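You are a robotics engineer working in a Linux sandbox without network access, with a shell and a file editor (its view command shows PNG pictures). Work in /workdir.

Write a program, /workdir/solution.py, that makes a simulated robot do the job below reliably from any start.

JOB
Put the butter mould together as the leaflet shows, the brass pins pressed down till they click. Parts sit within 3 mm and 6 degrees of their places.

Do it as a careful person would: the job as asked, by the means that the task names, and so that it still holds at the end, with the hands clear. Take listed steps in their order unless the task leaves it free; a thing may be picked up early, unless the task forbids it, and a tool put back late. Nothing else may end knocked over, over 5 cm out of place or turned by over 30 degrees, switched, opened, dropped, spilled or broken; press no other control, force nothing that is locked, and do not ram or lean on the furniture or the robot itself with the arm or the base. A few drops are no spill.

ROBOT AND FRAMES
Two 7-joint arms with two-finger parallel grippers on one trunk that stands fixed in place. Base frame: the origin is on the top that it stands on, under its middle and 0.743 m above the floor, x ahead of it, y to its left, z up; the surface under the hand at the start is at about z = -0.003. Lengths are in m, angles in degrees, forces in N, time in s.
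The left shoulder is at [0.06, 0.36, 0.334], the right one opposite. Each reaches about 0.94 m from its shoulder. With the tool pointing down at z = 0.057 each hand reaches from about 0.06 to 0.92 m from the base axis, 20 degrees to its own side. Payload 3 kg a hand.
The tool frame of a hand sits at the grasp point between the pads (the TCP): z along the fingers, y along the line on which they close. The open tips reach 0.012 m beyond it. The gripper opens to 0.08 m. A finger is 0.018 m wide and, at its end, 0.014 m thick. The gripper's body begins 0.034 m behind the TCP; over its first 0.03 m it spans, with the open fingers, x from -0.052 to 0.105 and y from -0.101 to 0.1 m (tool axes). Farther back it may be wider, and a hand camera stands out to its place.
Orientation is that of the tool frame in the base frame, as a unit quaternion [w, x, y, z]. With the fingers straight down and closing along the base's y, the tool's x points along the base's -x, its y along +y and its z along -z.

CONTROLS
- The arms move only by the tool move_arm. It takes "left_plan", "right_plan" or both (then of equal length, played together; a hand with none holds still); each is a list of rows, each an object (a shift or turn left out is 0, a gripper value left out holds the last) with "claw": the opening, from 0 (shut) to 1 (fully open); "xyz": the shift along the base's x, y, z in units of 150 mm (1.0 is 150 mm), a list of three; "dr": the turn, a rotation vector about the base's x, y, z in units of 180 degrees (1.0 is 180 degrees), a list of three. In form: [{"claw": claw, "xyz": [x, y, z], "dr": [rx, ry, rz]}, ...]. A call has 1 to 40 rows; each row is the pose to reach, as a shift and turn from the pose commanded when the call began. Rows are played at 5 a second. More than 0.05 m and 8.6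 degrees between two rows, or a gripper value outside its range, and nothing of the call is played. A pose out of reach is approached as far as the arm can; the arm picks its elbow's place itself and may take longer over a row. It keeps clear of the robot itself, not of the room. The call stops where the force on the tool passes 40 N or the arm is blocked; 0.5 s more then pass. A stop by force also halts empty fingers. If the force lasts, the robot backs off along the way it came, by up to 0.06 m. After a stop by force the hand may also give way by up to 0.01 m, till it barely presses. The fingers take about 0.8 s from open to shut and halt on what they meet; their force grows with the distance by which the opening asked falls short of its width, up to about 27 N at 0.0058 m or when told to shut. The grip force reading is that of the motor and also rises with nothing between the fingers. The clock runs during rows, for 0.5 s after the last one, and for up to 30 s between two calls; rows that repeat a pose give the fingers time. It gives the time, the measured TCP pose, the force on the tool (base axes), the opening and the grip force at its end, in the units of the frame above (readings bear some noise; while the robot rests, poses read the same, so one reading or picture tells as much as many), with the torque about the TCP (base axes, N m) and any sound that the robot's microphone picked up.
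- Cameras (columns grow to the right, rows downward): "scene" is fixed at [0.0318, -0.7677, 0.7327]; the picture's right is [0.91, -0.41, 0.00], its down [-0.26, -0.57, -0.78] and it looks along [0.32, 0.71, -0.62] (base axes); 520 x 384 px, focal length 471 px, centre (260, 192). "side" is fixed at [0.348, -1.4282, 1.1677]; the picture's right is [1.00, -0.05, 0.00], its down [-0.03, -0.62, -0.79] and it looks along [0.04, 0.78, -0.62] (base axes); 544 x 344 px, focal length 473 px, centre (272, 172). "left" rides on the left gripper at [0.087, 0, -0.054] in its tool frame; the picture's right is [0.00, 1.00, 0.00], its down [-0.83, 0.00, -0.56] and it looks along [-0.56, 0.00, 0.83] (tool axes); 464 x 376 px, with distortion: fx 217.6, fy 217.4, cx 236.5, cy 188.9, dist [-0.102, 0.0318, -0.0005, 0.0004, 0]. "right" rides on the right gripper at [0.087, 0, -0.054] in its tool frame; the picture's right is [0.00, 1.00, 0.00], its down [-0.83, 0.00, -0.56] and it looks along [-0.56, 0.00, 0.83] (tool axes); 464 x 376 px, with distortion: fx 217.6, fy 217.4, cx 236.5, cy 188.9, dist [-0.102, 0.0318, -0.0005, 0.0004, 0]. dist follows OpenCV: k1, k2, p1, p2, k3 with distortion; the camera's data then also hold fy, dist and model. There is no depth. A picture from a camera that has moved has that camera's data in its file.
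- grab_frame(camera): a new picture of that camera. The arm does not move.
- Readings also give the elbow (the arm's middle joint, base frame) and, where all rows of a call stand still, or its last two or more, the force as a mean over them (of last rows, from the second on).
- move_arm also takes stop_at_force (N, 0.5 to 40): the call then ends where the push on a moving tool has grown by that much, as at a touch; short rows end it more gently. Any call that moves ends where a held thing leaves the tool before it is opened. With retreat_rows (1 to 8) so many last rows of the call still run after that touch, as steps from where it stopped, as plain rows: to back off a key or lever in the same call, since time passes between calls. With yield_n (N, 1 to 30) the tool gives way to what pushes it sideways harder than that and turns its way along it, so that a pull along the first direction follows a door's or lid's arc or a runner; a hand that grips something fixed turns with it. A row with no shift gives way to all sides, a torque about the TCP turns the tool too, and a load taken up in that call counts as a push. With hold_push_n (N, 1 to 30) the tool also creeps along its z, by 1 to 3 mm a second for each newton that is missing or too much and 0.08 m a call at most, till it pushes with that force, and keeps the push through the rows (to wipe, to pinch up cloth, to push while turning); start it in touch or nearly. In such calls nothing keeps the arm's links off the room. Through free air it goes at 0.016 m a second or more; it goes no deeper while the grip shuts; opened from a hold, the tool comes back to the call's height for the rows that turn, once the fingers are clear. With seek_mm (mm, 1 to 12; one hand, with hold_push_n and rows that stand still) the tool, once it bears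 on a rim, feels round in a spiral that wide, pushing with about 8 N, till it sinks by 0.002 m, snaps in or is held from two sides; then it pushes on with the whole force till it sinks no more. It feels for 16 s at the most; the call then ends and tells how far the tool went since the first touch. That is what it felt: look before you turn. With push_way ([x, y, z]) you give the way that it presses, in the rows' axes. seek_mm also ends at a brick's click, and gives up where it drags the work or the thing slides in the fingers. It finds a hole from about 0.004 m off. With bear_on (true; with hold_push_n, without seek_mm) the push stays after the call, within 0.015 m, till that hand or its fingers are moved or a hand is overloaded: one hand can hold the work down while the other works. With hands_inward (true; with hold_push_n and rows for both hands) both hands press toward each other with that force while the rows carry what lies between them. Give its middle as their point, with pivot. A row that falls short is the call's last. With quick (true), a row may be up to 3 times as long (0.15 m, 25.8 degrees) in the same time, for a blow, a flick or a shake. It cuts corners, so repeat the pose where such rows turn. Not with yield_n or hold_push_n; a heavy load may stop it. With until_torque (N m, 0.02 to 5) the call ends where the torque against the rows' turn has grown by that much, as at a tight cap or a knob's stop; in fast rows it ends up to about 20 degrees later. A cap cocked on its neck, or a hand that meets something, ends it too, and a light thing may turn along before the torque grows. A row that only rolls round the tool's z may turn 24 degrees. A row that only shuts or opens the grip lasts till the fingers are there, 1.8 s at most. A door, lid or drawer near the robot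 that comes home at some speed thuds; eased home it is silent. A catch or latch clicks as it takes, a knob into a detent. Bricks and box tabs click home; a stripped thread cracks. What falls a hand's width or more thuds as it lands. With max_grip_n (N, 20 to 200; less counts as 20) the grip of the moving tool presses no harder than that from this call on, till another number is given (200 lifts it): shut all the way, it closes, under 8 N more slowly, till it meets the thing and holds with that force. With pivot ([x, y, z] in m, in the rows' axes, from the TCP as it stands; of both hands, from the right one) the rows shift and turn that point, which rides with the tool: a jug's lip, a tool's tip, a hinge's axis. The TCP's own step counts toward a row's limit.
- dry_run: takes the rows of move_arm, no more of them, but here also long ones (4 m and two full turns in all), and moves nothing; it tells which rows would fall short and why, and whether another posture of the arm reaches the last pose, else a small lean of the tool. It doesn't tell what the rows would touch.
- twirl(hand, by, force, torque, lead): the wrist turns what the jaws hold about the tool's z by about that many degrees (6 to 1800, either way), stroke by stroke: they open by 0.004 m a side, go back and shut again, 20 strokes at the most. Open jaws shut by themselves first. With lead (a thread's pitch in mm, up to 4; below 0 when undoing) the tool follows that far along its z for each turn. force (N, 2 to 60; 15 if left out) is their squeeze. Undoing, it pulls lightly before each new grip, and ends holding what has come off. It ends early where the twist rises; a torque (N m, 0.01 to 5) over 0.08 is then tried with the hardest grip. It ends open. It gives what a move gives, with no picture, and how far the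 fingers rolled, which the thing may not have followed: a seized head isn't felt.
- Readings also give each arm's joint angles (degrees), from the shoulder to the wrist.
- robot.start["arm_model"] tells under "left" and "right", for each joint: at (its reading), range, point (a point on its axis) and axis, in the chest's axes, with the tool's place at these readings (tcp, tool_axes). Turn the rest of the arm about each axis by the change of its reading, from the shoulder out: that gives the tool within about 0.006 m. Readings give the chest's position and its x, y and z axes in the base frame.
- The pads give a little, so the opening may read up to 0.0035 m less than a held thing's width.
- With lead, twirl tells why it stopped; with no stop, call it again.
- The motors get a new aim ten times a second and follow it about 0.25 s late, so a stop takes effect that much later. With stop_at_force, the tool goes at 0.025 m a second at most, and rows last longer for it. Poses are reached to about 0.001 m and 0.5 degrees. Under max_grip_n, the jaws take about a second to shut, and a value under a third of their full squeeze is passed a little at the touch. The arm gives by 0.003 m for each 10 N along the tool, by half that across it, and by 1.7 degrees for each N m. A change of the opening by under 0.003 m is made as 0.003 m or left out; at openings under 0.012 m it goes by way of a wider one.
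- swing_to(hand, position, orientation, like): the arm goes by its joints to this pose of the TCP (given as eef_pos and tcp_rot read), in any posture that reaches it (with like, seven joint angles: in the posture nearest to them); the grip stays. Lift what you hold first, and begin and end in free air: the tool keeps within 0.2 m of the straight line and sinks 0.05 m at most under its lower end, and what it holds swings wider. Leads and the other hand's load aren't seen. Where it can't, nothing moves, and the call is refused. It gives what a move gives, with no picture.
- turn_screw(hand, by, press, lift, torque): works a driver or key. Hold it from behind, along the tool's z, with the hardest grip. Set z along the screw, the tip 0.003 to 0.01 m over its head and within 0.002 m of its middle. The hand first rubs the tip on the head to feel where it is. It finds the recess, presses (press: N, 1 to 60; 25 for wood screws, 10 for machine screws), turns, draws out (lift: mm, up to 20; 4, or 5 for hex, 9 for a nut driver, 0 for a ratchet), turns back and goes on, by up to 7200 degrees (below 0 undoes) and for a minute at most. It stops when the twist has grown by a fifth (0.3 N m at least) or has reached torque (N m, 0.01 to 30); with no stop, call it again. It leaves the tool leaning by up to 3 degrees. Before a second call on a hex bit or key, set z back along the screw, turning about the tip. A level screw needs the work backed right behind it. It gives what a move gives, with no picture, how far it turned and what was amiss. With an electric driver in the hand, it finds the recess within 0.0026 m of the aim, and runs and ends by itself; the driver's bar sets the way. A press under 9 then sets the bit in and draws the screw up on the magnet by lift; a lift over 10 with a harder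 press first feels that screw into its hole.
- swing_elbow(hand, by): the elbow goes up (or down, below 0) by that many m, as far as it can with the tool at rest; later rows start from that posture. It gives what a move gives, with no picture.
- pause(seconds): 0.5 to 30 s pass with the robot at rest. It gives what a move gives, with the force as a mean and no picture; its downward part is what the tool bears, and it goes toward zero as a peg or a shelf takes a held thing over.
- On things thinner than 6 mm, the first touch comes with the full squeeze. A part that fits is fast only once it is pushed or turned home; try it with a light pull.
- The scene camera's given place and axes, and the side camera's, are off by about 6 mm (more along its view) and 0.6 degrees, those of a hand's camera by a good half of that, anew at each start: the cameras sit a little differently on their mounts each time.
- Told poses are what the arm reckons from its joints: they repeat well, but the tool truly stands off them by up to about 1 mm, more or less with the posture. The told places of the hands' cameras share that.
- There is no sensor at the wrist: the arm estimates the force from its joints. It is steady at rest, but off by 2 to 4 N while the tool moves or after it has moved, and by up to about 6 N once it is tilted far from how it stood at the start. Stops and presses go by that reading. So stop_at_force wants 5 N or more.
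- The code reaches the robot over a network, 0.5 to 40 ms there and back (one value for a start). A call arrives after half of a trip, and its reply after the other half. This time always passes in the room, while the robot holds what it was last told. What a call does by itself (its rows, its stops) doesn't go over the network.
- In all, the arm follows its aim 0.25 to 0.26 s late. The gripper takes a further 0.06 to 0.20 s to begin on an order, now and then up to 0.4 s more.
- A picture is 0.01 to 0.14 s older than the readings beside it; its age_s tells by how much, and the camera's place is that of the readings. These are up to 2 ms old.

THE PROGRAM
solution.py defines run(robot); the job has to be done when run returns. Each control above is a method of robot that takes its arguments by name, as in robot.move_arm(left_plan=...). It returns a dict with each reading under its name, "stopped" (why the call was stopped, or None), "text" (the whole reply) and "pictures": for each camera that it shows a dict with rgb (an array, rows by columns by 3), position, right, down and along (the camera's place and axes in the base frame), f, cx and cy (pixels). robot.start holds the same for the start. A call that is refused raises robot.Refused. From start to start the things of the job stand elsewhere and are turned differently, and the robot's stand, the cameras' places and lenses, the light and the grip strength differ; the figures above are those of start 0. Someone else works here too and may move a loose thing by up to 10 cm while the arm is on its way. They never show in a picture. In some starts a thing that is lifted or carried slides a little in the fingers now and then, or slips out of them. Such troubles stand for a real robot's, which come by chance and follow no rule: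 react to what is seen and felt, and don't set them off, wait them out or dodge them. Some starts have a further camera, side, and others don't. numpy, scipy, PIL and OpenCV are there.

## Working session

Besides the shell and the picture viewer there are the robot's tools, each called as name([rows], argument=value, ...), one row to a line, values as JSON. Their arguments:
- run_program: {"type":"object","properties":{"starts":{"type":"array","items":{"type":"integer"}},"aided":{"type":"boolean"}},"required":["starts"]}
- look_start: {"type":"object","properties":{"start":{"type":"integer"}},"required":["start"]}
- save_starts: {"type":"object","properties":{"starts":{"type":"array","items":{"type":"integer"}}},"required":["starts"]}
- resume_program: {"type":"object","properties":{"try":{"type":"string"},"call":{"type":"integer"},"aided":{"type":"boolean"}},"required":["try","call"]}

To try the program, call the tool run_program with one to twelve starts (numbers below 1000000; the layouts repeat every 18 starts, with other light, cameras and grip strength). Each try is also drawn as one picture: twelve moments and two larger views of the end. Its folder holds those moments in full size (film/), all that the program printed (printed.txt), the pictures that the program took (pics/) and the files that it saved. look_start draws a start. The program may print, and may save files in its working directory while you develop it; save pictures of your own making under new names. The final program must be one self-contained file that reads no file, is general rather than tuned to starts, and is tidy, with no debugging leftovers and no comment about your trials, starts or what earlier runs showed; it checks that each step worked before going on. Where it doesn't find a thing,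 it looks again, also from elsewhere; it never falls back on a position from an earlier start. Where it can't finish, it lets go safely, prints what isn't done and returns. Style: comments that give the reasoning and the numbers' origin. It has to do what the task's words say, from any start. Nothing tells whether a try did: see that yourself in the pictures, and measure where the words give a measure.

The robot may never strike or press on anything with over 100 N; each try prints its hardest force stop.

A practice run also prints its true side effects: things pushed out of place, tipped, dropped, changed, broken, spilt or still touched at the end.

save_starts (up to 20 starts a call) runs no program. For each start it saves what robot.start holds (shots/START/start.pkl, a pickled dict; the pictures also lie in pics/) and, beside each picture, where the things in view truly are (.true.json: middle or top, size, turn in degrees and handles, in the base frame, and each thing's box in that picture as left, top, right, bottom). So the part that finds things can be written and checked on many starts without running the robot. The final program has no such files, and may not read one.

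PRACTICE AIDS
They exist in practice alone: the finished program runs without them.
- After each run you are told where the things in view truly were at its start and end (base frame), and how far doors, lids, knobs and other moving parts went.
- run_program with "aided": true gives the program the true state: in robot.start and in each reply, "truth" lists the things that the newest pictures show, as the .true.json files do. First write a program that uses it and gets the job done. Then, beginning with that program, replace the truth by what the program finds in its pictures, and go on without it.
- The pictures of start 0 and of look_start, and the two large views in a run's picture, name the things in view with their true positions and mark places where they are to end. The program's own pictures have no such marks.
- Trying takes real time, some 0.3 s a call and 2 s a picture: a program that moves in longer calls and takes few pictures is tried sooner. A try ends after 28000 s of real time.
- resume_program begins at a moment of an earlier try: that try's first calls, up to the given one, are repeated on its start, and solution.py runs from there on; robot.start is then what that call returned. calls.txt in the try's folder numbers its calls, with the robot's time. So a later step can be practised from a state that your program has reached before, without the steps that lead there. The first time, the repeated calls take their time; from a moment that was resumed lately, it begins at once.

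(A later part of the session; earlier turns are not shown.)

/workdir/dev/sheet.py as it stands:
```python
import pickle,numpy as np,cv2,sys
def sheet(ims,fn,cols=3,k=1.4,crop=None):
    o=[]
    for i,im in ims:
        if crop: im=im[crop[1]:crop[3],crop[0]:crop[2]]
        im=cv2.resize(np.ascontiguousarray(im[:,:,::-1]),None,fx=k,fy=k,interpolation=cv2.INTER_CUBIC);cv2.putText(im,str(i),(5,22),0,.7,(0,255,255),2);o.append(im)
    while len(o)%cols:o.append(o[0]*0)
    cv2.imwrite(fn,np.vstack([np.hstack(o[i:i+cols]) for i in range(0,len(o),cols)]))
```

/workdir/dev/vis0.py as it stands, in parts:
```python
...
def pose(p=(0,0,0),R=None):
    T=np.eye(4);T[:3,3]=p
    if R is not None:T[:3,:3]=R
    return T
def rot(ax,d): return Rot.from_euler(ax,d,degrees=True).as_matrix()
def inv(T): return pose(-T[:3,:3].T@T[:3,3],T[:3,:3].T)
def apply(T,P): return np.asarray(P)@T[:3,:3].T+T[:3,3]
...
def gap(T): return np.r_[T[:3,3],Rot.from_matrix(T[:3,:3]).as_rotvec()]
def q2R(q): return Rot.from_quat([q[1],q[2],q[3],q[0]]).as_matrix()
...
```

View /workdir/dev/a.png

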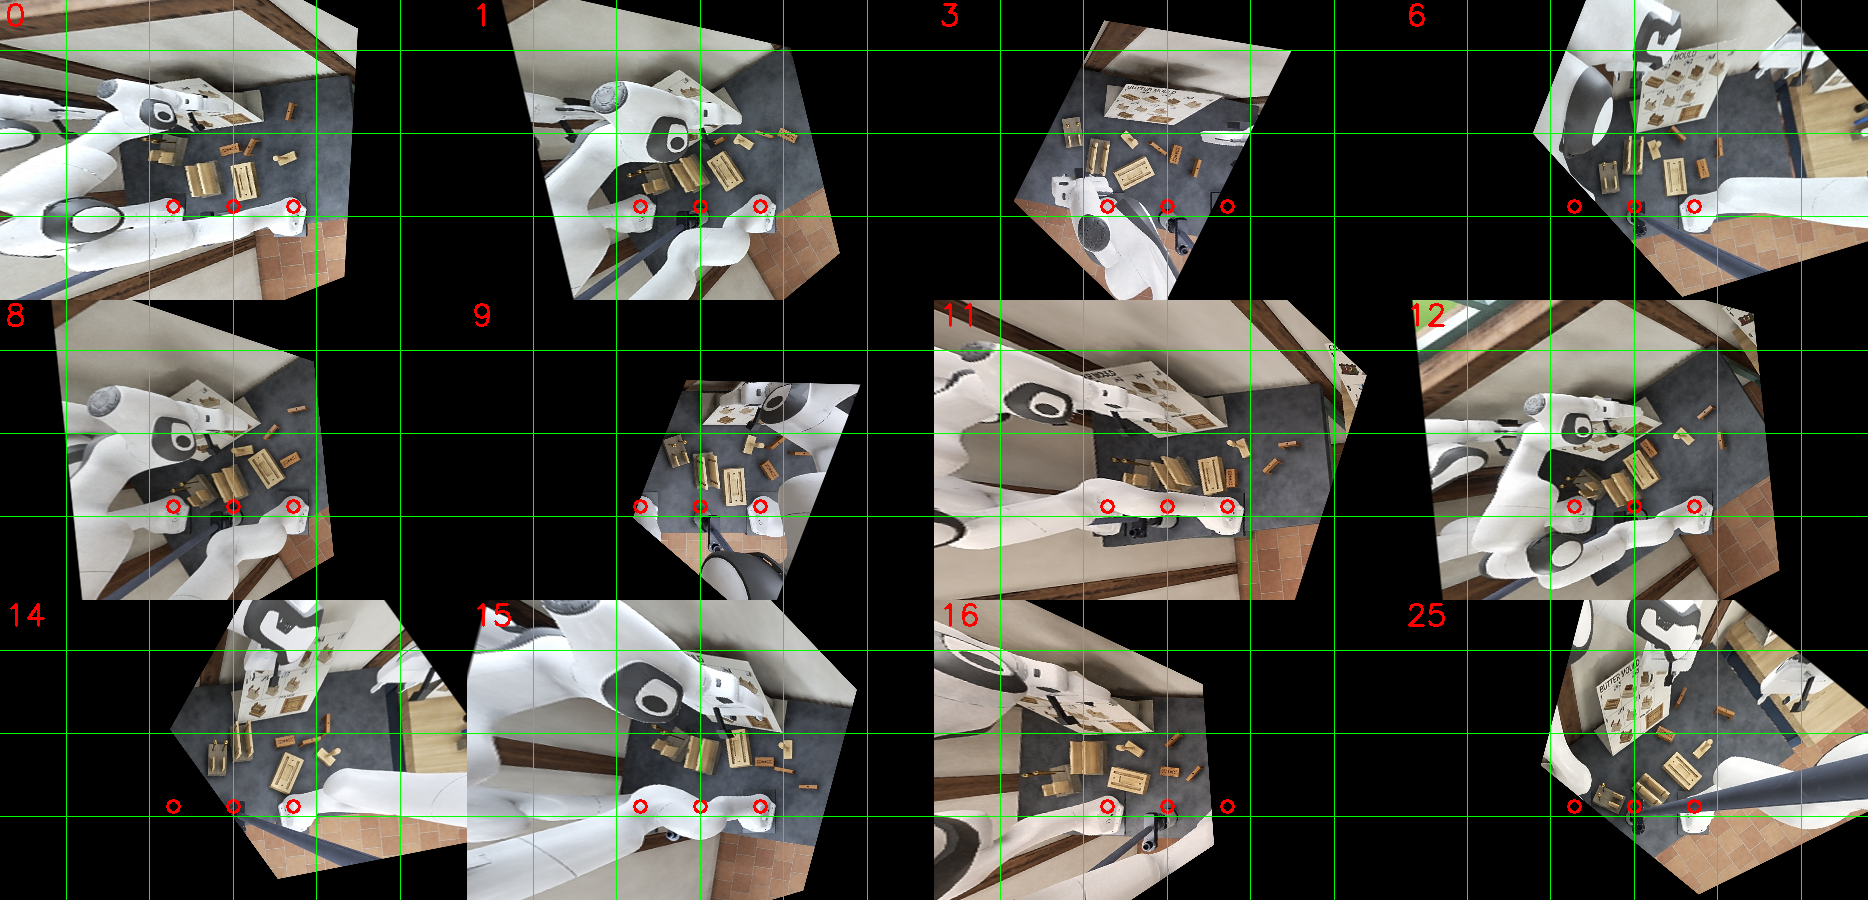

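```bash
cd /workdir/dev; cat > kin0.py <<'E'
class Chain:
    def __init__(s,model,chest):
        s.at=np.radians(model['at']);s.lim=np.radians(model['range'])
        s.axis=np.array(model['axis'])@chest[:3,:3].T;s.axis/=np.linalg.norm(s.axis,axis=1)[:,None]
        s.point=apply(chest,model['point'])
        s.tool=chest@pose(model['tcp'],Rot.from_matrix(np.array(model['tool_axes']).T).as_matrix())
        s.K=np.array([np.cross(np.eye(3),a) for a in s.axis])
    def fk(s,q):
        q=np.atleast_2d(q);d=q-s.at;R=np.tile(np.eye(3),(len(q),1,1));t=np.zeros((len(q),3));P=[];A=[]
        for i in range(7):
            p=R@s.point[i]+t;P.append(p);A.append(R@s.axis[i]);K=s.K[i]
            R=R@(np.eye(3)+np.sin(d[:,i,None,None])*K+(1-np.cos(d[:,i,None,None]))*(K@K));t=p-R@s.point[i]
        T=np.tile(np.eye(4),(len(q),1,1));T[:,:3,:3]=R;T[:,:3,3]=t
        return T@s.tool,np.stack(P,1),np.stack(A,1)
    def ik(s,T,q,free=(0,1,3,4,5,6)):
        q=np.array(np.atleast_2d(q));free=list(free);T=np.broadcast_to(T,(len(q),4,4))
        for _ in range(30):
            F,P,A=s.fk(q)
            e=np.c_[T[:,:3,3]-F[:,:3,3],.3*Rot.from_matrix(T[:,:3,:3]@F[:,:3,:3].transpose(0,2,1)).as_rotvec()]
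            J=np.concatenate([np.cross(A,F[:,None,:3,3]-P),.3*A],2)[:,free]
            d=np.linalg.solve(J@J.transpose(0,2,1)+(1e-5+.05*(e*e).sum(1))[:,None,None]*np.eye(len(free)),J@e[:,:,None])[:,:,0]
            q[:,free]+=d/np.maximum(1,abs(d).max(1)/.5)[:,None]
        q[:,6]=(q[:,6]-s.lim[6].mean()+np.pi)%(2*np.pi)-np.pi+s.lim[6].mean()
        return q,np.linalg.norm(e,axis=1)
DOWN=np.diag([-1.,1,-1])
class Arm:
    def __init__(s,robot,h):
        s.r=robot;s.h=h;s.last=st=robot.start;s.ch=Chain(st['arm_model'][h],pose(st['chest position'],np.array(st['chest axes']).T));s.cmd=s.T
    @property
    def T(s):return pose(s.last[s.h+'_eef_pos'],q2R(s.last[s.h+'_tcp_rot']))
    @property
    def q(s):return np.radians(s.last[s.h+'_joint angles'])
    def rep(s,n,o,T):
        t0=s.last['time'];s.last=o;s.cmd=T
        print(s.h,n,'t',o['time'],T[:3,3].round(4),'err',((s.T-T)[:3,3]*1e3).round(1),np.degrees(gap(inv(T)@s.T)[3:]).round(2),o['stopped'],o[s.h+'_joint angles'],o[s.h+'_wrist_force'],o[s.h+'_gripper_width'],o[s.h+'_grasp_force'],'fk',((s.ch.fk(s.q)[0][0]-s.T)[:3,3]*1e3).round(1),[l for l in o['text'].split('\n') if not l.startswith(('time','left_','right_','chest','left joints','right joints'))])
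    def swing(s,T):
        d=T[:3,3]-s.ch.point[0];az=np.arctan2(d[1],d[0])*s.ch.axis[0,2]
        q,e=s.ch.ik(T,[az,0,0,2.2,0,.9,0]);print('plan',np.degrees(q[0]).round(1),e.round(4))
        x=Rot.from_matrix(T[:3,:3]).as_quat()
        s.rep('swing',s.r.swing_to(hand=s.h,position=list(T[:3,3]),orientation=list(x[[3,0,1,2]]),like=list(np.degrees(q[0]))),T)
    def go(s,T,claw=None,step=.03,**kw):
        d=(T-s.cmd)[:3,3];rv=Rot.from_matrix(T[:3,:3]@s.cmd[:3,:3].T).as_rotvec()
        n=int(max(1,np.ceil(np.linalg.norm(d)/step),np.ceil(np.degrees(np.linalg.norm(rv))/8)))
        rows=[dict(xyz=list(d*(i+1)/n/.15),dr=list(rv*(i+1)/n/np.pi)) for i in range(n)]
        if claw is not None:
            for r in rows:r['claw']=claw
        s.rep('go',s.r.move_arm(**{s.h+'_plan':rows},**kw),T)
    def shot(s,name=''):
        o=s.r.grab_frame(camera=s.h);L=s.last
        PICS.append(dict(name=name,h=s.h,pic=o['pictures'][s.h],p=L[s.h+'_eef_pos'],q=L[s.h+'_tcp_rot'],w=L[s.h+'_gripper_width'],truth=o.get('truth'),last={k:v for k,v in L.items() if k!='pictures'}))
PICS=[]
def campose(target,yaw,pitch,dist):
    R=rot('z',yaw)@rot('y',34.2-pitch)@DOWN
    return pose(np.array(target)-R@[-.5625,0,.8268]*dist-R@[.087,0,-.054],R)
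def up(T,z):return pose((0,0,z))@T
def TT(o,name): return [t for t in o['truth'] if t['name']==name]
E
cat vis0.py kin0.py > ../solution.py; cat >> ../solution.py <<'E'
def run(robot):
    np.set_printoptions(suppress=True,linewidth=250)
    L=Arm(robot,'left');R=Arm(robot,'right');st=robot.start
    try:
        L.go(up(L.cmd,.12));R.go(up(R.cmd,.15))
        L.swing(pose((.4,.36,.4),DOWN))
        for y,yaw,p in((-.55,-30,10),(-.2,20,15),(.05,80,25)):
            R.swing(campose((.35,y,.5),yaw,p,0));R.shot('survey')
        R.swing(pose((.38,-.36,.35),DOWN))
        def show(A,B,name,yaw,depth,op,i=0):
            t=TT(st,name)[i];T=pose([*t['centre'][:2],t['foot_top_z'][1]-depth],rot('z',t['yaw']+yaw)@DOWN)
            home=B.cmd
            A.swing(up(T,.12));A.go(up(T,.06),claw=op/.08);A.shot('pre '+name);A.go(T);A.go(T,claw=0);A.go(up(T,.14));A.shot('held '+name)
            sg=1 if A is L else -1
            c=np.array([.36,.03*sg,.3])
            A.swing(pose(c,DOWN));B.swing(campose(c-[0,0,.03],90*sg,88,.19));B.shot('show '+name)
            A.go(pose(c,rot('z',-70*sg)@DOWN));B.last=A.last;B.shot('show '+name)
            A.go(pose(c,rot('x',-35*sg)@rot('z',-35*sg)@DOWN));B.last=A.last;B.shot('show '+name);A.shot('held '+name)
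            B.swing(home)
            A.swing(up(T,.14));A.go(up(T,.03));A.go(up(T,-.002),step=.003,stop_at_force=8)
            A.go(A.cmd);A.go(A.cmd,claw=op/.08);A.go(up(A.cmd,.14),claw=op/.08)
        show(L,R,'grooved side',0,.012,.035,1)
        show(L,R,'end piece',90,.012,.03,1)
        show(L,R,'brass pin',90,.011,.04,1)
        L.swing(pose((.4,.36,.35),DOWN))
        show(R,L,'carved print block',180,.004,.075)
        show(R,L,'butter presser',90,.014,.06)
    finally: pickle.dump((PICS,st['truth']),open('parts.pkl','wb'))
E
```

```text
(no output)
```

run_program(starts=[0], aided=true)

```text
start 0: the program crashed; ended at 25 s after 19 calls; force stops 0; side effects: bm side is still touched; picture: runs/007_start0/film.png
truly, at the start (base frame, m): butter mould base middle [0.228, -0.105, 0.008], turned -169.0 degrees; carved print block middle [0.417, -0.021, 0.007], turned -76.0 degrees; grooved side middle [0.235, 0.138, 0.037], turned 13.0 degrees; end piece middle [0.383, 0.354, 0.041], turned -104.0 degrees; wooden yoke middle [0.429, -0.15, 0.015], turned 63.0 degrees; grooved side middle [0.25, 0.073, 0.037], turned 13.0 degrees; end piece middle [0.369, 0.3, 0.041], turned -104.0 degrees; wooden yoke middle [0.634, -0.38, 0.015], turned -104.0 degrees; butter presser middle [0.363, -0.344, 0.037], turned -67.0 degrees; brass pin middle [0.47, 0.332, 0.055], turned -104.0 degrees; brass pin middle [0.456, 0.278, 0.055], turned -104.0 degrees; leaflet middle [0.649, 0.018, 0.129], turned -82.0 degrees; short drainer middle [0.415, 0.317, 0.012], turned -104.0 degrees; long drainer middle [0.242, 0.105, 0.007], turned -77.0 degrees
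truly, at the end (base frame, m): butter mould base middle [0.228, -0.105, 0.008], turned -169.0 degrees; carved print block middle [0.417, -0.021, 0.007], turned -76.0 degrees; grooved side middle [0.235, 0.137, 0.037], turned 13.0 degrees; end piece middle [0.383, 0.354, 0.041], turned -104.0 degrees; wooden yoke middle [0.429, -0.15, 0.015], turned 63.0 degrees; grooved side middle [0.359, 0.03, 0.28], turned 0.0 degrees; end piece middle [0.369, 0.3, 0.041], turned -104.0 degrees; wooden yoke middle [0.634, -0.38, 0.015], turned -104.0 degrees; butter presser middle [0.363, -0.344, 0.037], turned -67.0 degrees; brass pin middle [0.47, 0.332, 0.055], turned -104.0 degrees; brass pin middle [0.456, 0.278, 0.055], turned -104.0 degrees; long drainer middle [0.243, 0.105, 0.007], turned -77.0 degrees; leaflet middle [0.649, 0.018, 0.129], turned -82.0 degrees; short drainer middle [0.415, 0.317, 0.012], turned -104.0 degrees
 ] [0.]
right swing t 15.3 [ 0.38 -0.36  0.35] err [0.8 0.3 0.4] [0.11 0.23 0.  ] None [0.2, -42.8, 0.0, 154.3, -0.2, 68.6, 0.2] [-0.7, 0.2, -1.4] 0.08 0.0 fk [-0.   0.1  0.4] []
plan [ 56.5 -18.8   0.  165.5   0.   33.3  69.5] [0.]
left swing t 17.8 [0.25  0.073 0.177] err [ 0.6 -0.3 -0.1] [-0.23 -0.03 -0.1 ] None [54.4, -18.6, 2.4, 165.3, 1.3, 33.4, 68.7] [1.4, -1.1, 2.3] 0.08 0.0 fk [-0.2 -0.1 -0. ] []
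left go t 19.2 [0.25  0.073 0.117] err [ 0.9 -0.1  0.5] [ 0.   0.  -0.1] None [53.4, -6.2, 3.2, 166.2, 0.9, 20.1, 68.9] [0.5, -0.5, 0.6] 0.0348 0.0 fk [-0.   0.5 -0.3] []
left go t 20.1 [0.25  0.073 0.057] err [ 0.8 -0.5  0.5] [-0.11 -0.01  0.03] None [53.1, 8.2, 2.5, 164.5, -3.3, 7.4, 71.9] [2.3, -0.4, 2.0] 0.0348 0.0 fk [-0.1  0.1 -0. ] []
left go t 21.0 [0.25  0.073 0.057] err [ 0.7 -0.5 -0.6] [-0.11 -0.01  0.03] None [53.2, 8.4, 2.4, 164.5, -3.4, 7.2, 72.0] [1.7, -0.4, 1.8] 0.0141 26.7 fk [-0.3  0.2  0.2] []
left go t 22.5 [0.25  0.073 0.197] err [ 1.   0.3 -0.1] [-0.11 -0.01  0.03] None [54.0, -22.2, 2.7, 164.5, 1.6, 37.8, 68.3] [1.9, -1.8, -1.4] 0.0141 27.1 fk [-0.1 -0.2  0.1] []
plan [ 47.7 -15.3   0.  140.4   0.   54.9  47.7] [0.]
left swing t 24.6 [0.36 0.03 0.3 ] err [ 0.1  0.2 -0.2] [ 0.   -0.11  0.23] None [46.4, -15.3, 1.3, 140.4, 0.3, 54.8, 47.3] [1.8, -2.3, 0.4] 0.0141 26.9 fk [ 0.1 -0.3  0.6] []
plan [  34.1  -29.1    0.   159.4   76.7   43.4 -113.1] [0.]
Traceback (most recent call last):
  File "solution.py", line 186, in run
    show(L,R,'grooved side',0,.012,.035,1)
    ~~~~^^^^^^^^^^^^^^^^^^^^^^^^^^^^^^^^^^
  File "solution.py", line 180, in show
    A.swing(pose(c,DOWN));B.swing(campose(c-[0,0,.03],90*sg,88,.19));B.shot('show '+name)
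                          ~~~~~~~^^^^^^^^^^^^^^^^^^^^^^^^^^^^^^^^^^^
  File "solution.py", line 148, in swing
    s.rep('swing',s.r.swing_to(hand=s.h,position=list(T[:3,3]),orientation=list(x[[3,0,1,2]]),like=list(np.degrees(q[0]))),T)
                  ~~~~~~~~~~~~^^^^^^^^^^^^^^^^^^^^^^^^^^^^^^^^^^^^^^^^^^^^^^^^^^^^^^^^^^^^^^^^^^^^^^^^^^^^^^^^^^^^^^^^^^^^
Refused: it found no way there; nothing moved
```

```bash
cd /workdir; head -12 runs/007_start0/printed.txt | cut -c1-220; sed -i 's/B.swing(campose(c-\[0,0,.03\],90\*sg,88,.19))/B.swing(campose(c-[0,0,.08],80*sg,75,.23))/; s/c=np.array(\[.36,.03\*sg,.3\])/c=np.array([.4,.06*sg,.3])/' solution.py
```

```text
left go t 1.3 [0.5498 0.2453 0.3962] err [-0.7  0.2  0.2] [0. 0. 0.] None [8.1, -10.2, 4.8, 120.5, 0.9, 69.6, 12.4] [1.6, -1.1, 0.6] 0.08 0.1 fk [ 0.  -0.5  0.2] []
right go t 3.0 [ 0.5883 -0.2376  0.389 ] err [-0.5 -0.4  0.6] [0. 0. 0.] None [8.0, -3.1, 4.9, 113.6, 0.3, 69.4, 12.9] [-1.6, -1.1, -0.1] 0.08 0.1 fk [ 0.4 -0.2  0.2] []
plan [ -0.  -40.1   0.  145.4   0.   74.7   0. ] [0.]
left swing t 5.3 [0.4  0.36 0.4 ] err [ 0.5  0.  -0.2] [0.   0.11 0.23] None [0.2, -39.9, -0.1, 145.3, -0.1, 74.7, -0.1] [2.3, -0.4, 1.6] 0.08 0.1 fk [-0.1 -0.4 -0.1] []
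plan [-32.2 -11.8   0.  116.9  -0.9  99.1  -2.2] [0.]
right swing t 7.2 [ 0.3996 -0.5786  0.4151] err [-0.5 -0.2 -0.4] [-0.17 -0.26  0.05] None [-30.8, -12.0, -1.4, 117.1, -1.0, 98.8, -2.0] [-0.6, 0.0, -0.3] 0.08 0.0 fk [0.2 0.  0.2] []
plan [ 26.3 -16.9   0.  121.3   2.1  94.7   6.1] [0.]
right swing t 9.6 [ 0.4105 -0.178   0.4204] err [-0.2  0.9  0. ] [-0.11 -0.04  0.01] None [25.3, -17.0, 1.0, 121.4, 2.4, 94.5, 6.0] [-1.9, -3.1, -1.5] 0.08 0.1 fk [-0.1  0.2  0.1] []
plan [ 59.2   7.8   0.   92.3  -3.3  88.6 -20.5] [0.]
right swing t 12.1 [0.3634 0.1261 0.4328] err [ 0.3 -0.8 -0.1] [ 0.04 -0.17  0.26] None [58.4, 7.6, 0.8, 92.5, -3.4, 88.4, -20.3] [-1.8, 0.9, -0.1] 0.08 0.0 fk [0.1 0.1 0.1] []
plan [  0.  -43.    0.  154.6   0.   68.5   0. ] [0.]
right swing t 15.3 [ 0.38 -0.36  0.35] err [0.8 0.3 0.4] [0.11 0.23 0.  ] None [0.2, -42.8, 0.0, 154.3, -0.2, 68.6, 0.2] [-0.7, 0.2, -1.4] 0.08 0.0 fk [-0.   0.1  0.4] []
```

run_program(starts=[0], aided=true)

```text
start 0: the program ran to its end; ended at 159 s after 121 calls; force stops 0; side effects: none; picture: runs/008_start0/film.png
truly, at the start (base frame, m): butter mould base middle [0.228, -0.105, 0.008], turned -169.0 degrees; carved print block middle [0.417, -0.021, 0.007], turned -76.0 degrees; grooved side middle [0.235, 0.138, 0.037], turned 13.0 degrees; end piece middle [0.383, 0.354, 0.041], turned -104.0 degrees; wooden yoke middle [0.429, -0.15, 0.015], turned 63.0 degrees; grooved side middle [0.25, 0.073, 0.037], turned 13.0 degrees; end piece middle [0.369, 0.3, 0.041], turned -104.0 degrees; wooden yoke middle [0.634, -0.38, 0.015], turned -104.0 degrees; butter presser middle [0.363, -0.344, 0.037], turned -67.0 degrees; brass pin middle [0.47, 0.332, 0.055], turned -104.0 degrees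; brass pin middle [0.456, 0.278, 0.055], turned -104.0 degrees; leaflet middle [0.649, 0.018, 0.129], turned -82.0 degrees; short drainer middle [0.415, 0.317, 0.012], turned -104.0 degrees; long drainer middle [0.242, 0.105, 0.007], turned -77.0 degrees
truly, at the end (base frame, m): butter mould base middle [0.228, -0.105, 0.008], turned -169.0 degrees; carved print block middle [0.417, -0.02, 0.007], turned -76.0 degrees; grooved side middle [0.235, 0.138, 0.037], turned 13.0 degrees; end piece middle [0.383, 0.354, 0.041], turned -104.0 degrees; wooden yoke middle [0.429, -0.15, 0.015], turned 63.0 degrees; grooved side middle [0.25, 0.073, 0.037], turned 13.0 degrees; end piece middle [0.369, 0.3, 0.041], turned -104.0 degrees; wooden yoke middle [0.634, -0.38, 0.015], turned -104.0 degrees; butter presser middle [0.362, -0.344, 0.037], turned -74.0 degrees; brass pin middle [0.47, 0.332, 0.055], turned -104.0 degrees; brass pin middle [0.457, 0.277, 0.055], turned -104.0 degrees; short drainer middle [0.415, 0.317, 0.012], turned -104.0 degrees
   0.   54.9  41.4] [0.]
right swing t 139.5 [ 0.4  -0.06  0.3 ] err [-0.5  0.2  0.6] [ 0.   -0.11 -0.11] None [41.2, -14.1, 0.3, 139.2, 0.0, 54.8, 41.3] [-0.1, -1.5, 0.6] 0.0287 27.2 fk [-0.2 -0.3 -0.2] []
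plan [ 41.4 -24.9   0.  157.9  63.3  27.1 -91.6] [0.]
left swing t 142.3 [0.379  0.0592 0.2954] err [-0.5  0.4 -0.3] [-0.24 -0.1   0.04] None [42.1, -25.0, -0.4, 158.1, 63.6, 26.5, -91.8] [1.4, 0.8, 1.5] 0.0401 0.1 fk [-0.1 -0.3  0.2] []
right go t 144.7 [ 0.4  -0.06  0.3 ] err [-0.2  0.4  0.3] [-0.16  0.03  0.36] None [47.4, -14.0, -5.8, 139.0, -1.5, 55.0, -27.1] [-0.6, -1.3, 0.7] 0.0287 26.8 fk [-0.1 -0.2 -0. ] []
right go t 146.6 [ 0.4  -0.06  0.3 ] err [0.1 0.  0. ] [-0.1   0.18 -0.1 ] None [54.7, -21.8, -18.4, 152.2, 40.4, 33.5, -30.2] [1.6, -0.1, -0.2] 0.0287 27.0 fk [0.3 0.1 0.2] []
plan [ -0.  -38.8   0.  151.9   0.   66.9   0. ] [0.]
left swing t 149.4 [0.4  0.36 0.35] err [-0.1  0.5  0.4] [-0.11 -0.23  0.  ] None [-0.2, -39.0, 0.2, 152.0, 0.0, 66.7, 0.0] [1.8, -1.6, 0.5] 0.0401 0.0 fk [ 0.2 -0.3  0.4] []
plan [  3.  -32.3   0.  171.2   0.   41.1 -20. ] [0.]
right swing t 151.6 [ 0.363 -0.344  0.203] err [-0.1 -0.5  0. ] [0.   0.   0.04] None [3.7, -32.4, -1.0, 171.2, -0.8, 41.1, -19.5] [-0.8, -1.8, -0.6] 0.0287 27.0 fk [ 0.2 -0.3  0.5] []
right go t 152.9 [ 0.363 -0.344  0.093] err [ 0.2 -0.2 -0.1] [ 0.11  0.02 -0.07] None [3.9, -5.7, -1.1, 173.0, -0.9, 12.7, -19.5] [-0.3, -0.4, -0.4] 0.0281 26.8 fk [-0.2  0.   0.2] []
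right go t 155.3 [ 0.363 -0.344  0.061] err [ 1.   0.4 11.2] [ 0.    0.   -0.07] stopped in row 10 (right hand): the force on the tool changed by as much as was asked; the commanded pose now lies on the row's line, as far along as the tool got [4.1, 0.5, -1.0, 172.1, -0.3, 7.4, -19.8] [-0.7, -1.0, 1.6] 0.0281 26.5 fk [-0.1  0.2 -0.2] ["stopped in row 10 (right hand): the force on the tool changed by as much as was asked; the commanded pose now lies on the row's line, as far along as the tool got"]
right go t 156.1 [ 0.363 -0.344  0.061] err [ 0.9  0.4 10.9] [ 0.09  0.14 -0.07] None [4.0, 0.5, -1.1, 172.1, -0.7, 7.3, -19.5] [-1.3, -0.1, -0.7] 0.0281 26.7 fk [ 0.4 -0.4  0.3] []
right go t 157.2 [ 0.363 -0.344  0.061] err [ 0.3  0.3 10.5] [ 0.11  0.02 -0.07] None [4.1, 0.5, -1.1, 172.2, -0.6, 7.3, -19.5] [-0.9, 0.0, 0.3] 0.06 0.0 fk [-0.   0.1  0.3] []
right go t 158.8 [ 0.363 -0.344  0.201] err [-0.3  0.3 11. ] [ 0.11  0.02 -0.07] None [4.0, -34.0, -1.0, 170.7, -0.9, 43.3, -19.3] [-0.8, -1.3, -1.7] 0.06 0.0 fk [-0.2  0.3  0.2] []
```

```bash
cd /workdir; grep -B1 -A2 "stopped in" runs/008_start0/printed.txt | sed 's/the force on the tool changed by as much as was asked; the commanded pose now lies on the row.s line, as far along as the tool got//g' | cut -c1-230; cd dev; python3 -c "
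from sheet import *
p,tr=pickle.load(open('../runs/008_start0/parts.pkl','rb'))
sheet([(i,x['pic']['rgb'][::-1,::-1]) for i,x in enumerate(p) if x['name'][:4]=='show'],'a.png',5,1.45,(100,20,364,250))
sheet([(i,x['pic']['rgb']) for i,x in enumerate(p) if x['name'][:4]!='show'],'b.png',4,1)
for i,x in enumerate(p):
    for t in x['truth']:
        if t['name']==x['name'][5:] and t['centre'][2]>.12: print(i,t,x['p'],x['w'])
"
```

```text
left go t 37.9 [0.25  0.073 0.087] err [-0.2 -0.2  0.1] [0.1  0.13 0.26] None [53.1, 0.9, 3.5, 165.8, 0.5, 13.3, 68.7] [1.9, -0.6, 0.4] 0.0141 27.1 fk [-0.3  0.  -0.2] []
left go t 40.9 [0.25  0.073 0.055] err [ 0.4 -0.1  2.1] [ 0.   0.  -0.1] stopped in row 11 (left hand):  [54.0, 8.2, 1.9, 164.6, -2.1, 7.1, 71.0] [0.0, -0.6, 3.3] 0.0141 27.4 fk [ 0.1 -0.5  0.4] ["stopped in row 11 (left hand): "]
left go t 41.6 [0.25  0.073 0.055] err [0.4 0.  2.1] [ 0.    0.   -0.21] None [54.0, 8.2, 1.9, 164.7, -2.1, 7.1, 71.1] [0.4, -1.2, 1.1] 0.0141 27.6 fk [-0.4  0.2  0. ] []
left go t 42.5 [0.25  0.073 0.055] err [0.4 0.  2. ] [ 0.    0.   -0.21] None [54.0, 8.2, 1.8, 164.6, -2.1, 7.1, 71.1] [0.4, -1.3, 2.0] 0.035 0.1 fk [ 0.7 -0.2  0.5] []
--
left go t 65.8 [0.369 0.3   0.087] err [ 0.1  0.2 -1. ] [ 0.11 -0.01  0.01] None [11.4, -2.3, -0.4, 170.8, 0.4, 11.5, -3.4] [1.5, -0.5, 2.5] 0.0101 27.2 fk [ 0.3 -0.2  0.2] []
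left go t 68.7 [0.369 0.3   0.055] err [-0.3  0.6  1.9] [ 0.11 -0.01  0.01] stopped in row 11 (left hand):  [11.2, 5.8, 0.0, 169.7, 1.2, 4.5, -4.0] [2.1, -1.7, 0.8] 0.0101 27.5 fk [-0.  -0.3 -0.3] ["stopped in row 11 (left hand): 
left go t 69.4 [0.369 0.3   0.055] err [-0.2  0.6  1.9] [ 0.11 -0.01  0.01] None [11.2, 5.8, 0.0, 169.7, 1.2, 4.5, -4.0] [2.1, -1.6, 0.3] 0.0101 27.2 fk [-0.1 -0.3 -0.3] []
left go t 70.3 [0.369 0.3   0.055] err [-0.2  0.6  1.8] [ 0.11 -0.01  0.01] None [11.2, 5.8, 0.0, 169.7, 1.2, 4.5, -4.0] [2.3, -1.6, 0.7] 0.03 0.1 fk [-0.1 -0.3 -0.2] []
--
right go t 152.9 [ 0.363 -0.344  0.093] err [ 0.2 -0.2 -0.1] [ 0.11  0.02 -0.07] None [3.9, -5.7, -1.1, 173.0, -0.9, 12.7, -19.5] [-0.3, -0.4, -0.4] 0.0281 26.8 fk [-0.2  0.   0.2] []
right go t 155.3 [ 0.363 -0.344  0.061] err [ 1.   0.4 11.2] [ 0.    0.   -0.07] stopped in row 10 (right hand):  [4.1, 0.5, -1.0, 172.1, -0.3, 7.4, -19.8] [-0.7, -1.0, 1.6] 0.0281 26.5 fk [-0.1  0.2 -0.2] ["stopped in row 10 (rig
right go t 156.1 [ 0.363 -0.344  0.061] err [ 0.9  0.4 10.9] [ 0.09  0.14 -0.07] None [4.0, 0.5, -1.1, 172.1, -0.7, 7.3, -19.5] [-1.3, -0.1, -0.7] 0.0281 26.7 fk [ 0.4 -0.4  0.3] []
right go t 157.2 [ 0.363 -0.344  0.061] err [ 0.3  0.3 10.5] [ 0.11  0.02 -0.07] None [4.1, 0.5, -1.1, 172.2, -0.6, 7.3, -19.5] [-0.9, 0.0, 0.3] 0.06 0.0 fk [-0.   0.1  0.3] []
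4 {'name': 'grooved side', 'centre': [0.249, 0.073, 0.177], 'size': [0.176, 0.014, 0.064], 'yaw': 13.0, 'tilt': 0, 'foot_top_z': [0.145, 0.209]} [0.2497, 0.0735, 0.1971] 0.0141
5 {'name': 'grooved side', 'centre': [0.4, 0.06, 0.28], 'size': [0.176, 0.014, 0.064], 'yaw': 0.0, 'tilt': 0, 'foot_top_z': [0.247, 0.312]} [0.3794, -0.059, 0.2952] 0.08
6 {'name': 'grooved side', 'centre': [0.4, 0.06, 0.279], 'size': [0.176, 0.014, 0.064], 'yaw': -70.0, 'tilt': 0, 'foot_top_z': [0.247, 0.311]} [0.3795, -0.0591, 0.2954] 0.08
7 {'name': 'grooved side', 'centre': [0.4, 0.049, 0.283], 'size': [0.176, 0.014, 0.064], 'yaw': -30.0, 'tilt': 35, 'foot_top_z': [0.225, 0.341]} [0.3795, -0.0591, 0.2954] 0.08
8 {'name': 'grooved side', 'centre': [0.4, 0.049, 0.283], 'size': [0.176, 0.014, 0.064], 'yaw': -30.0, 'tilt': 35, 'foot_top_z': [0.225, 0.341]} [0.4007, 0.0603, 0.2997] 0.0141
10 {'name': 'end piece', 'centre': [0.369, 0.3, 0.182], 'size': [0.01, 0.061, 0.056], 'yaw': -104.0, 'tilt': 0, 'foot_top_z': [0.153, 0.21]} [0.3687, 0.3, 0.1973] 0.0101
11 {'name': 'end piece', 'centre': [0.401, 0.06, 0.284], 'size': [0.01, 0.061, 0.056], 'yaw': -90.0, 'tilt': 0, 'foot_top_z': [0.256, 0.312]} [0.3795, -0.0591, 0.2957] 0.08
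12 {'name': 'end piece', 'centre': [0.4, 0.059, 0.284], 'size': [0.01, 0.061, 0.056], 'yaw': -160.0, 'tilt': 0, 'foot_top_z': [0.256, 0.312]} [0.3795, -0.0591, 0.2957] 0.08
13 {'name': 'end piece', 'centre': [0.4, 0.051, 0.287], 'size': [0.01, 0.061, 0.056], 'yaw': -130.0, 'tilt': 35, 'foot_top_z': [0.251, 0.322]} [0.3795, -0.0591, 0.2957] 0.08
14 {'name': 'end piece', 'centre': [0.4, 0.051, 0.287], 'size': [0.01, 0.061, 0.056], 'yaw': -130.0, 'tilt': 35, 'foot_top_z': [0.251, 0.322]} [0.3996, 0.0606, 0.2996] 0.0101
16 {'name': 'brass pin', 'centre': [0.456, 0.278, 0.195], 'size': [0.02, 0.02, 0.106], 'yaw': -104.0, 'tilt': 0, 'foot_top_z': [0.143, 0.248]} [0.4554, 0.2784, 0.2369] 0.0199
17 {'name': 'brass pin', 'centre': [0.4, 0.06, 0.259], 'size': [0.02, 0.02, 0.106], 'yaw': -90.0, 'tilt': 0, 'foot_top_z': [0.206, 0.312]} [0.3794, -0.0587, 0.2954] 0.08
18 {'name': 'brass pin', 'centre': [0.4, 0.059, 0.259], 'size': [0.02, 0.02, 0.106], 'yaw': -160.0, 'tilt': 0, 'foot_top_z': [0.206, 0.311]} [0.3795, -0.0588, 0.2956] 0.08
19 {'name': 'brass pin', 'centre': [0.4, 0.037, 0.266], 'size': [0.02, 0.02, 0.106], 'yaw': -130.0, 'tilt': 35, 'foot_top_z': [0.215, 0.317]} [0.3796, -0.0589, 0.2956] 0.08
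20 {'name': 'brass pin', 'centre': [0.4, 0.037, 0.266], 'size': [0.02, 0.02, 0.106], 'yaw': -130.0, 'tilt': 35, 'foot_top_z': [0.215, 0.317]} [0.3998, 0.0606, 0.2998] 0.0199
22 {'name': 'carved print block', 'centre': [0.417, -0.02, 0.148], 'size': [0.108, 0.05, 0.022], 'yaw': -76.0, 'tilt': 0, 'foot_top_z': [0.137, 0.159]} [0.4171, -0.0213, 0.1545] 0.0496
23 {'name': 'carved print block', 'centre': [0.4, -0.059, 0.294], 'size': [0.108, 0.05, 0.022], 'yaw': -180.0, 'tilt': 0, 'foot_top_z': [0.283, 0.305]} [0.379, 0.0594, 0.295] 0.0401
24 {'name': 'carved print block', 'centre': [0.4, -0.059, 0.294], 'size': [0.108, 0.05, 0.022], 'yaw': -110.0, 'tilt': 0, 'foot_top_z': [0.283, 0.305]} [0.379, 0.0591, 0.2957] 0.0401
25 {'name': 'carved print block', 'centre': [0.4, -0.056, 0.294], 'size': [0.108, 0.05, 0.022], 'yaw': -150.0, 'tilt': 35, 'foot_top_z': [0.256, 0.333]} [0.379, 0.059, 0.2958] 0.0401
26 {'name': 'carved print block', 'centre': [0.4, -0.056, 0.294], 'size': [0.108, 0.05, 0.022], 'yaw': -150.0, 'tilt': 35, 'foot_top_z': [0.256, 0.333]} [0.4002, -0.0599, 0.2997] 0.0496
28 {'name': 'butter presser', 'centre': [0.362, -0.344, 0.176], 'size': [0.107, 0.049, 0.08], 'yaw': -67.0, 'tilt': 0, 'foot_top_z': [0.136, 0.216]} [0.3623, -0.344, 0.203] 0.0289
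29 {'name': 'butter presser', 'centre': [0.399, -0.06, 0.271], 'size': [0.107, 0.049, 0.08], 'yaw': -95.0, 'tilt': 1, 'foot_top_z': [0.23, 0.312]} [0.3785, 0.0596, 0.2951] 0.0401
30 {'name': 'butter presser', 'centre': [0.399, -0.06, 0.27], 'size': [0.107, 0.049, 0.08], 'yaw': -25.0, 'tilt': 1, 'foot_top_z': [0.229, 0.311]} [0.3787, 0.0597, 0.2953] 0.0401
31 {'name': 'butter presser', 'centre': [0.399, -0.043, 0.275], 'size': [0.107, 0.049, 0.08], 'yaw': -54.0, 'tilt': 36, 'foot_top_z': [0.208, 0.342]} [0.3787, 0.0596, 0.2953] 0.0401
32 {'name': 'butter presser', 'centre': [0.399, -0.043, 0.275], 'size': [0.107, 0.049, 0.08], 'yaw': -54.0, 'tilt': 36, 'foot_top_z': [0.208, 0.342]} [0.4001, -0.06, 0.3] 0.0287
```

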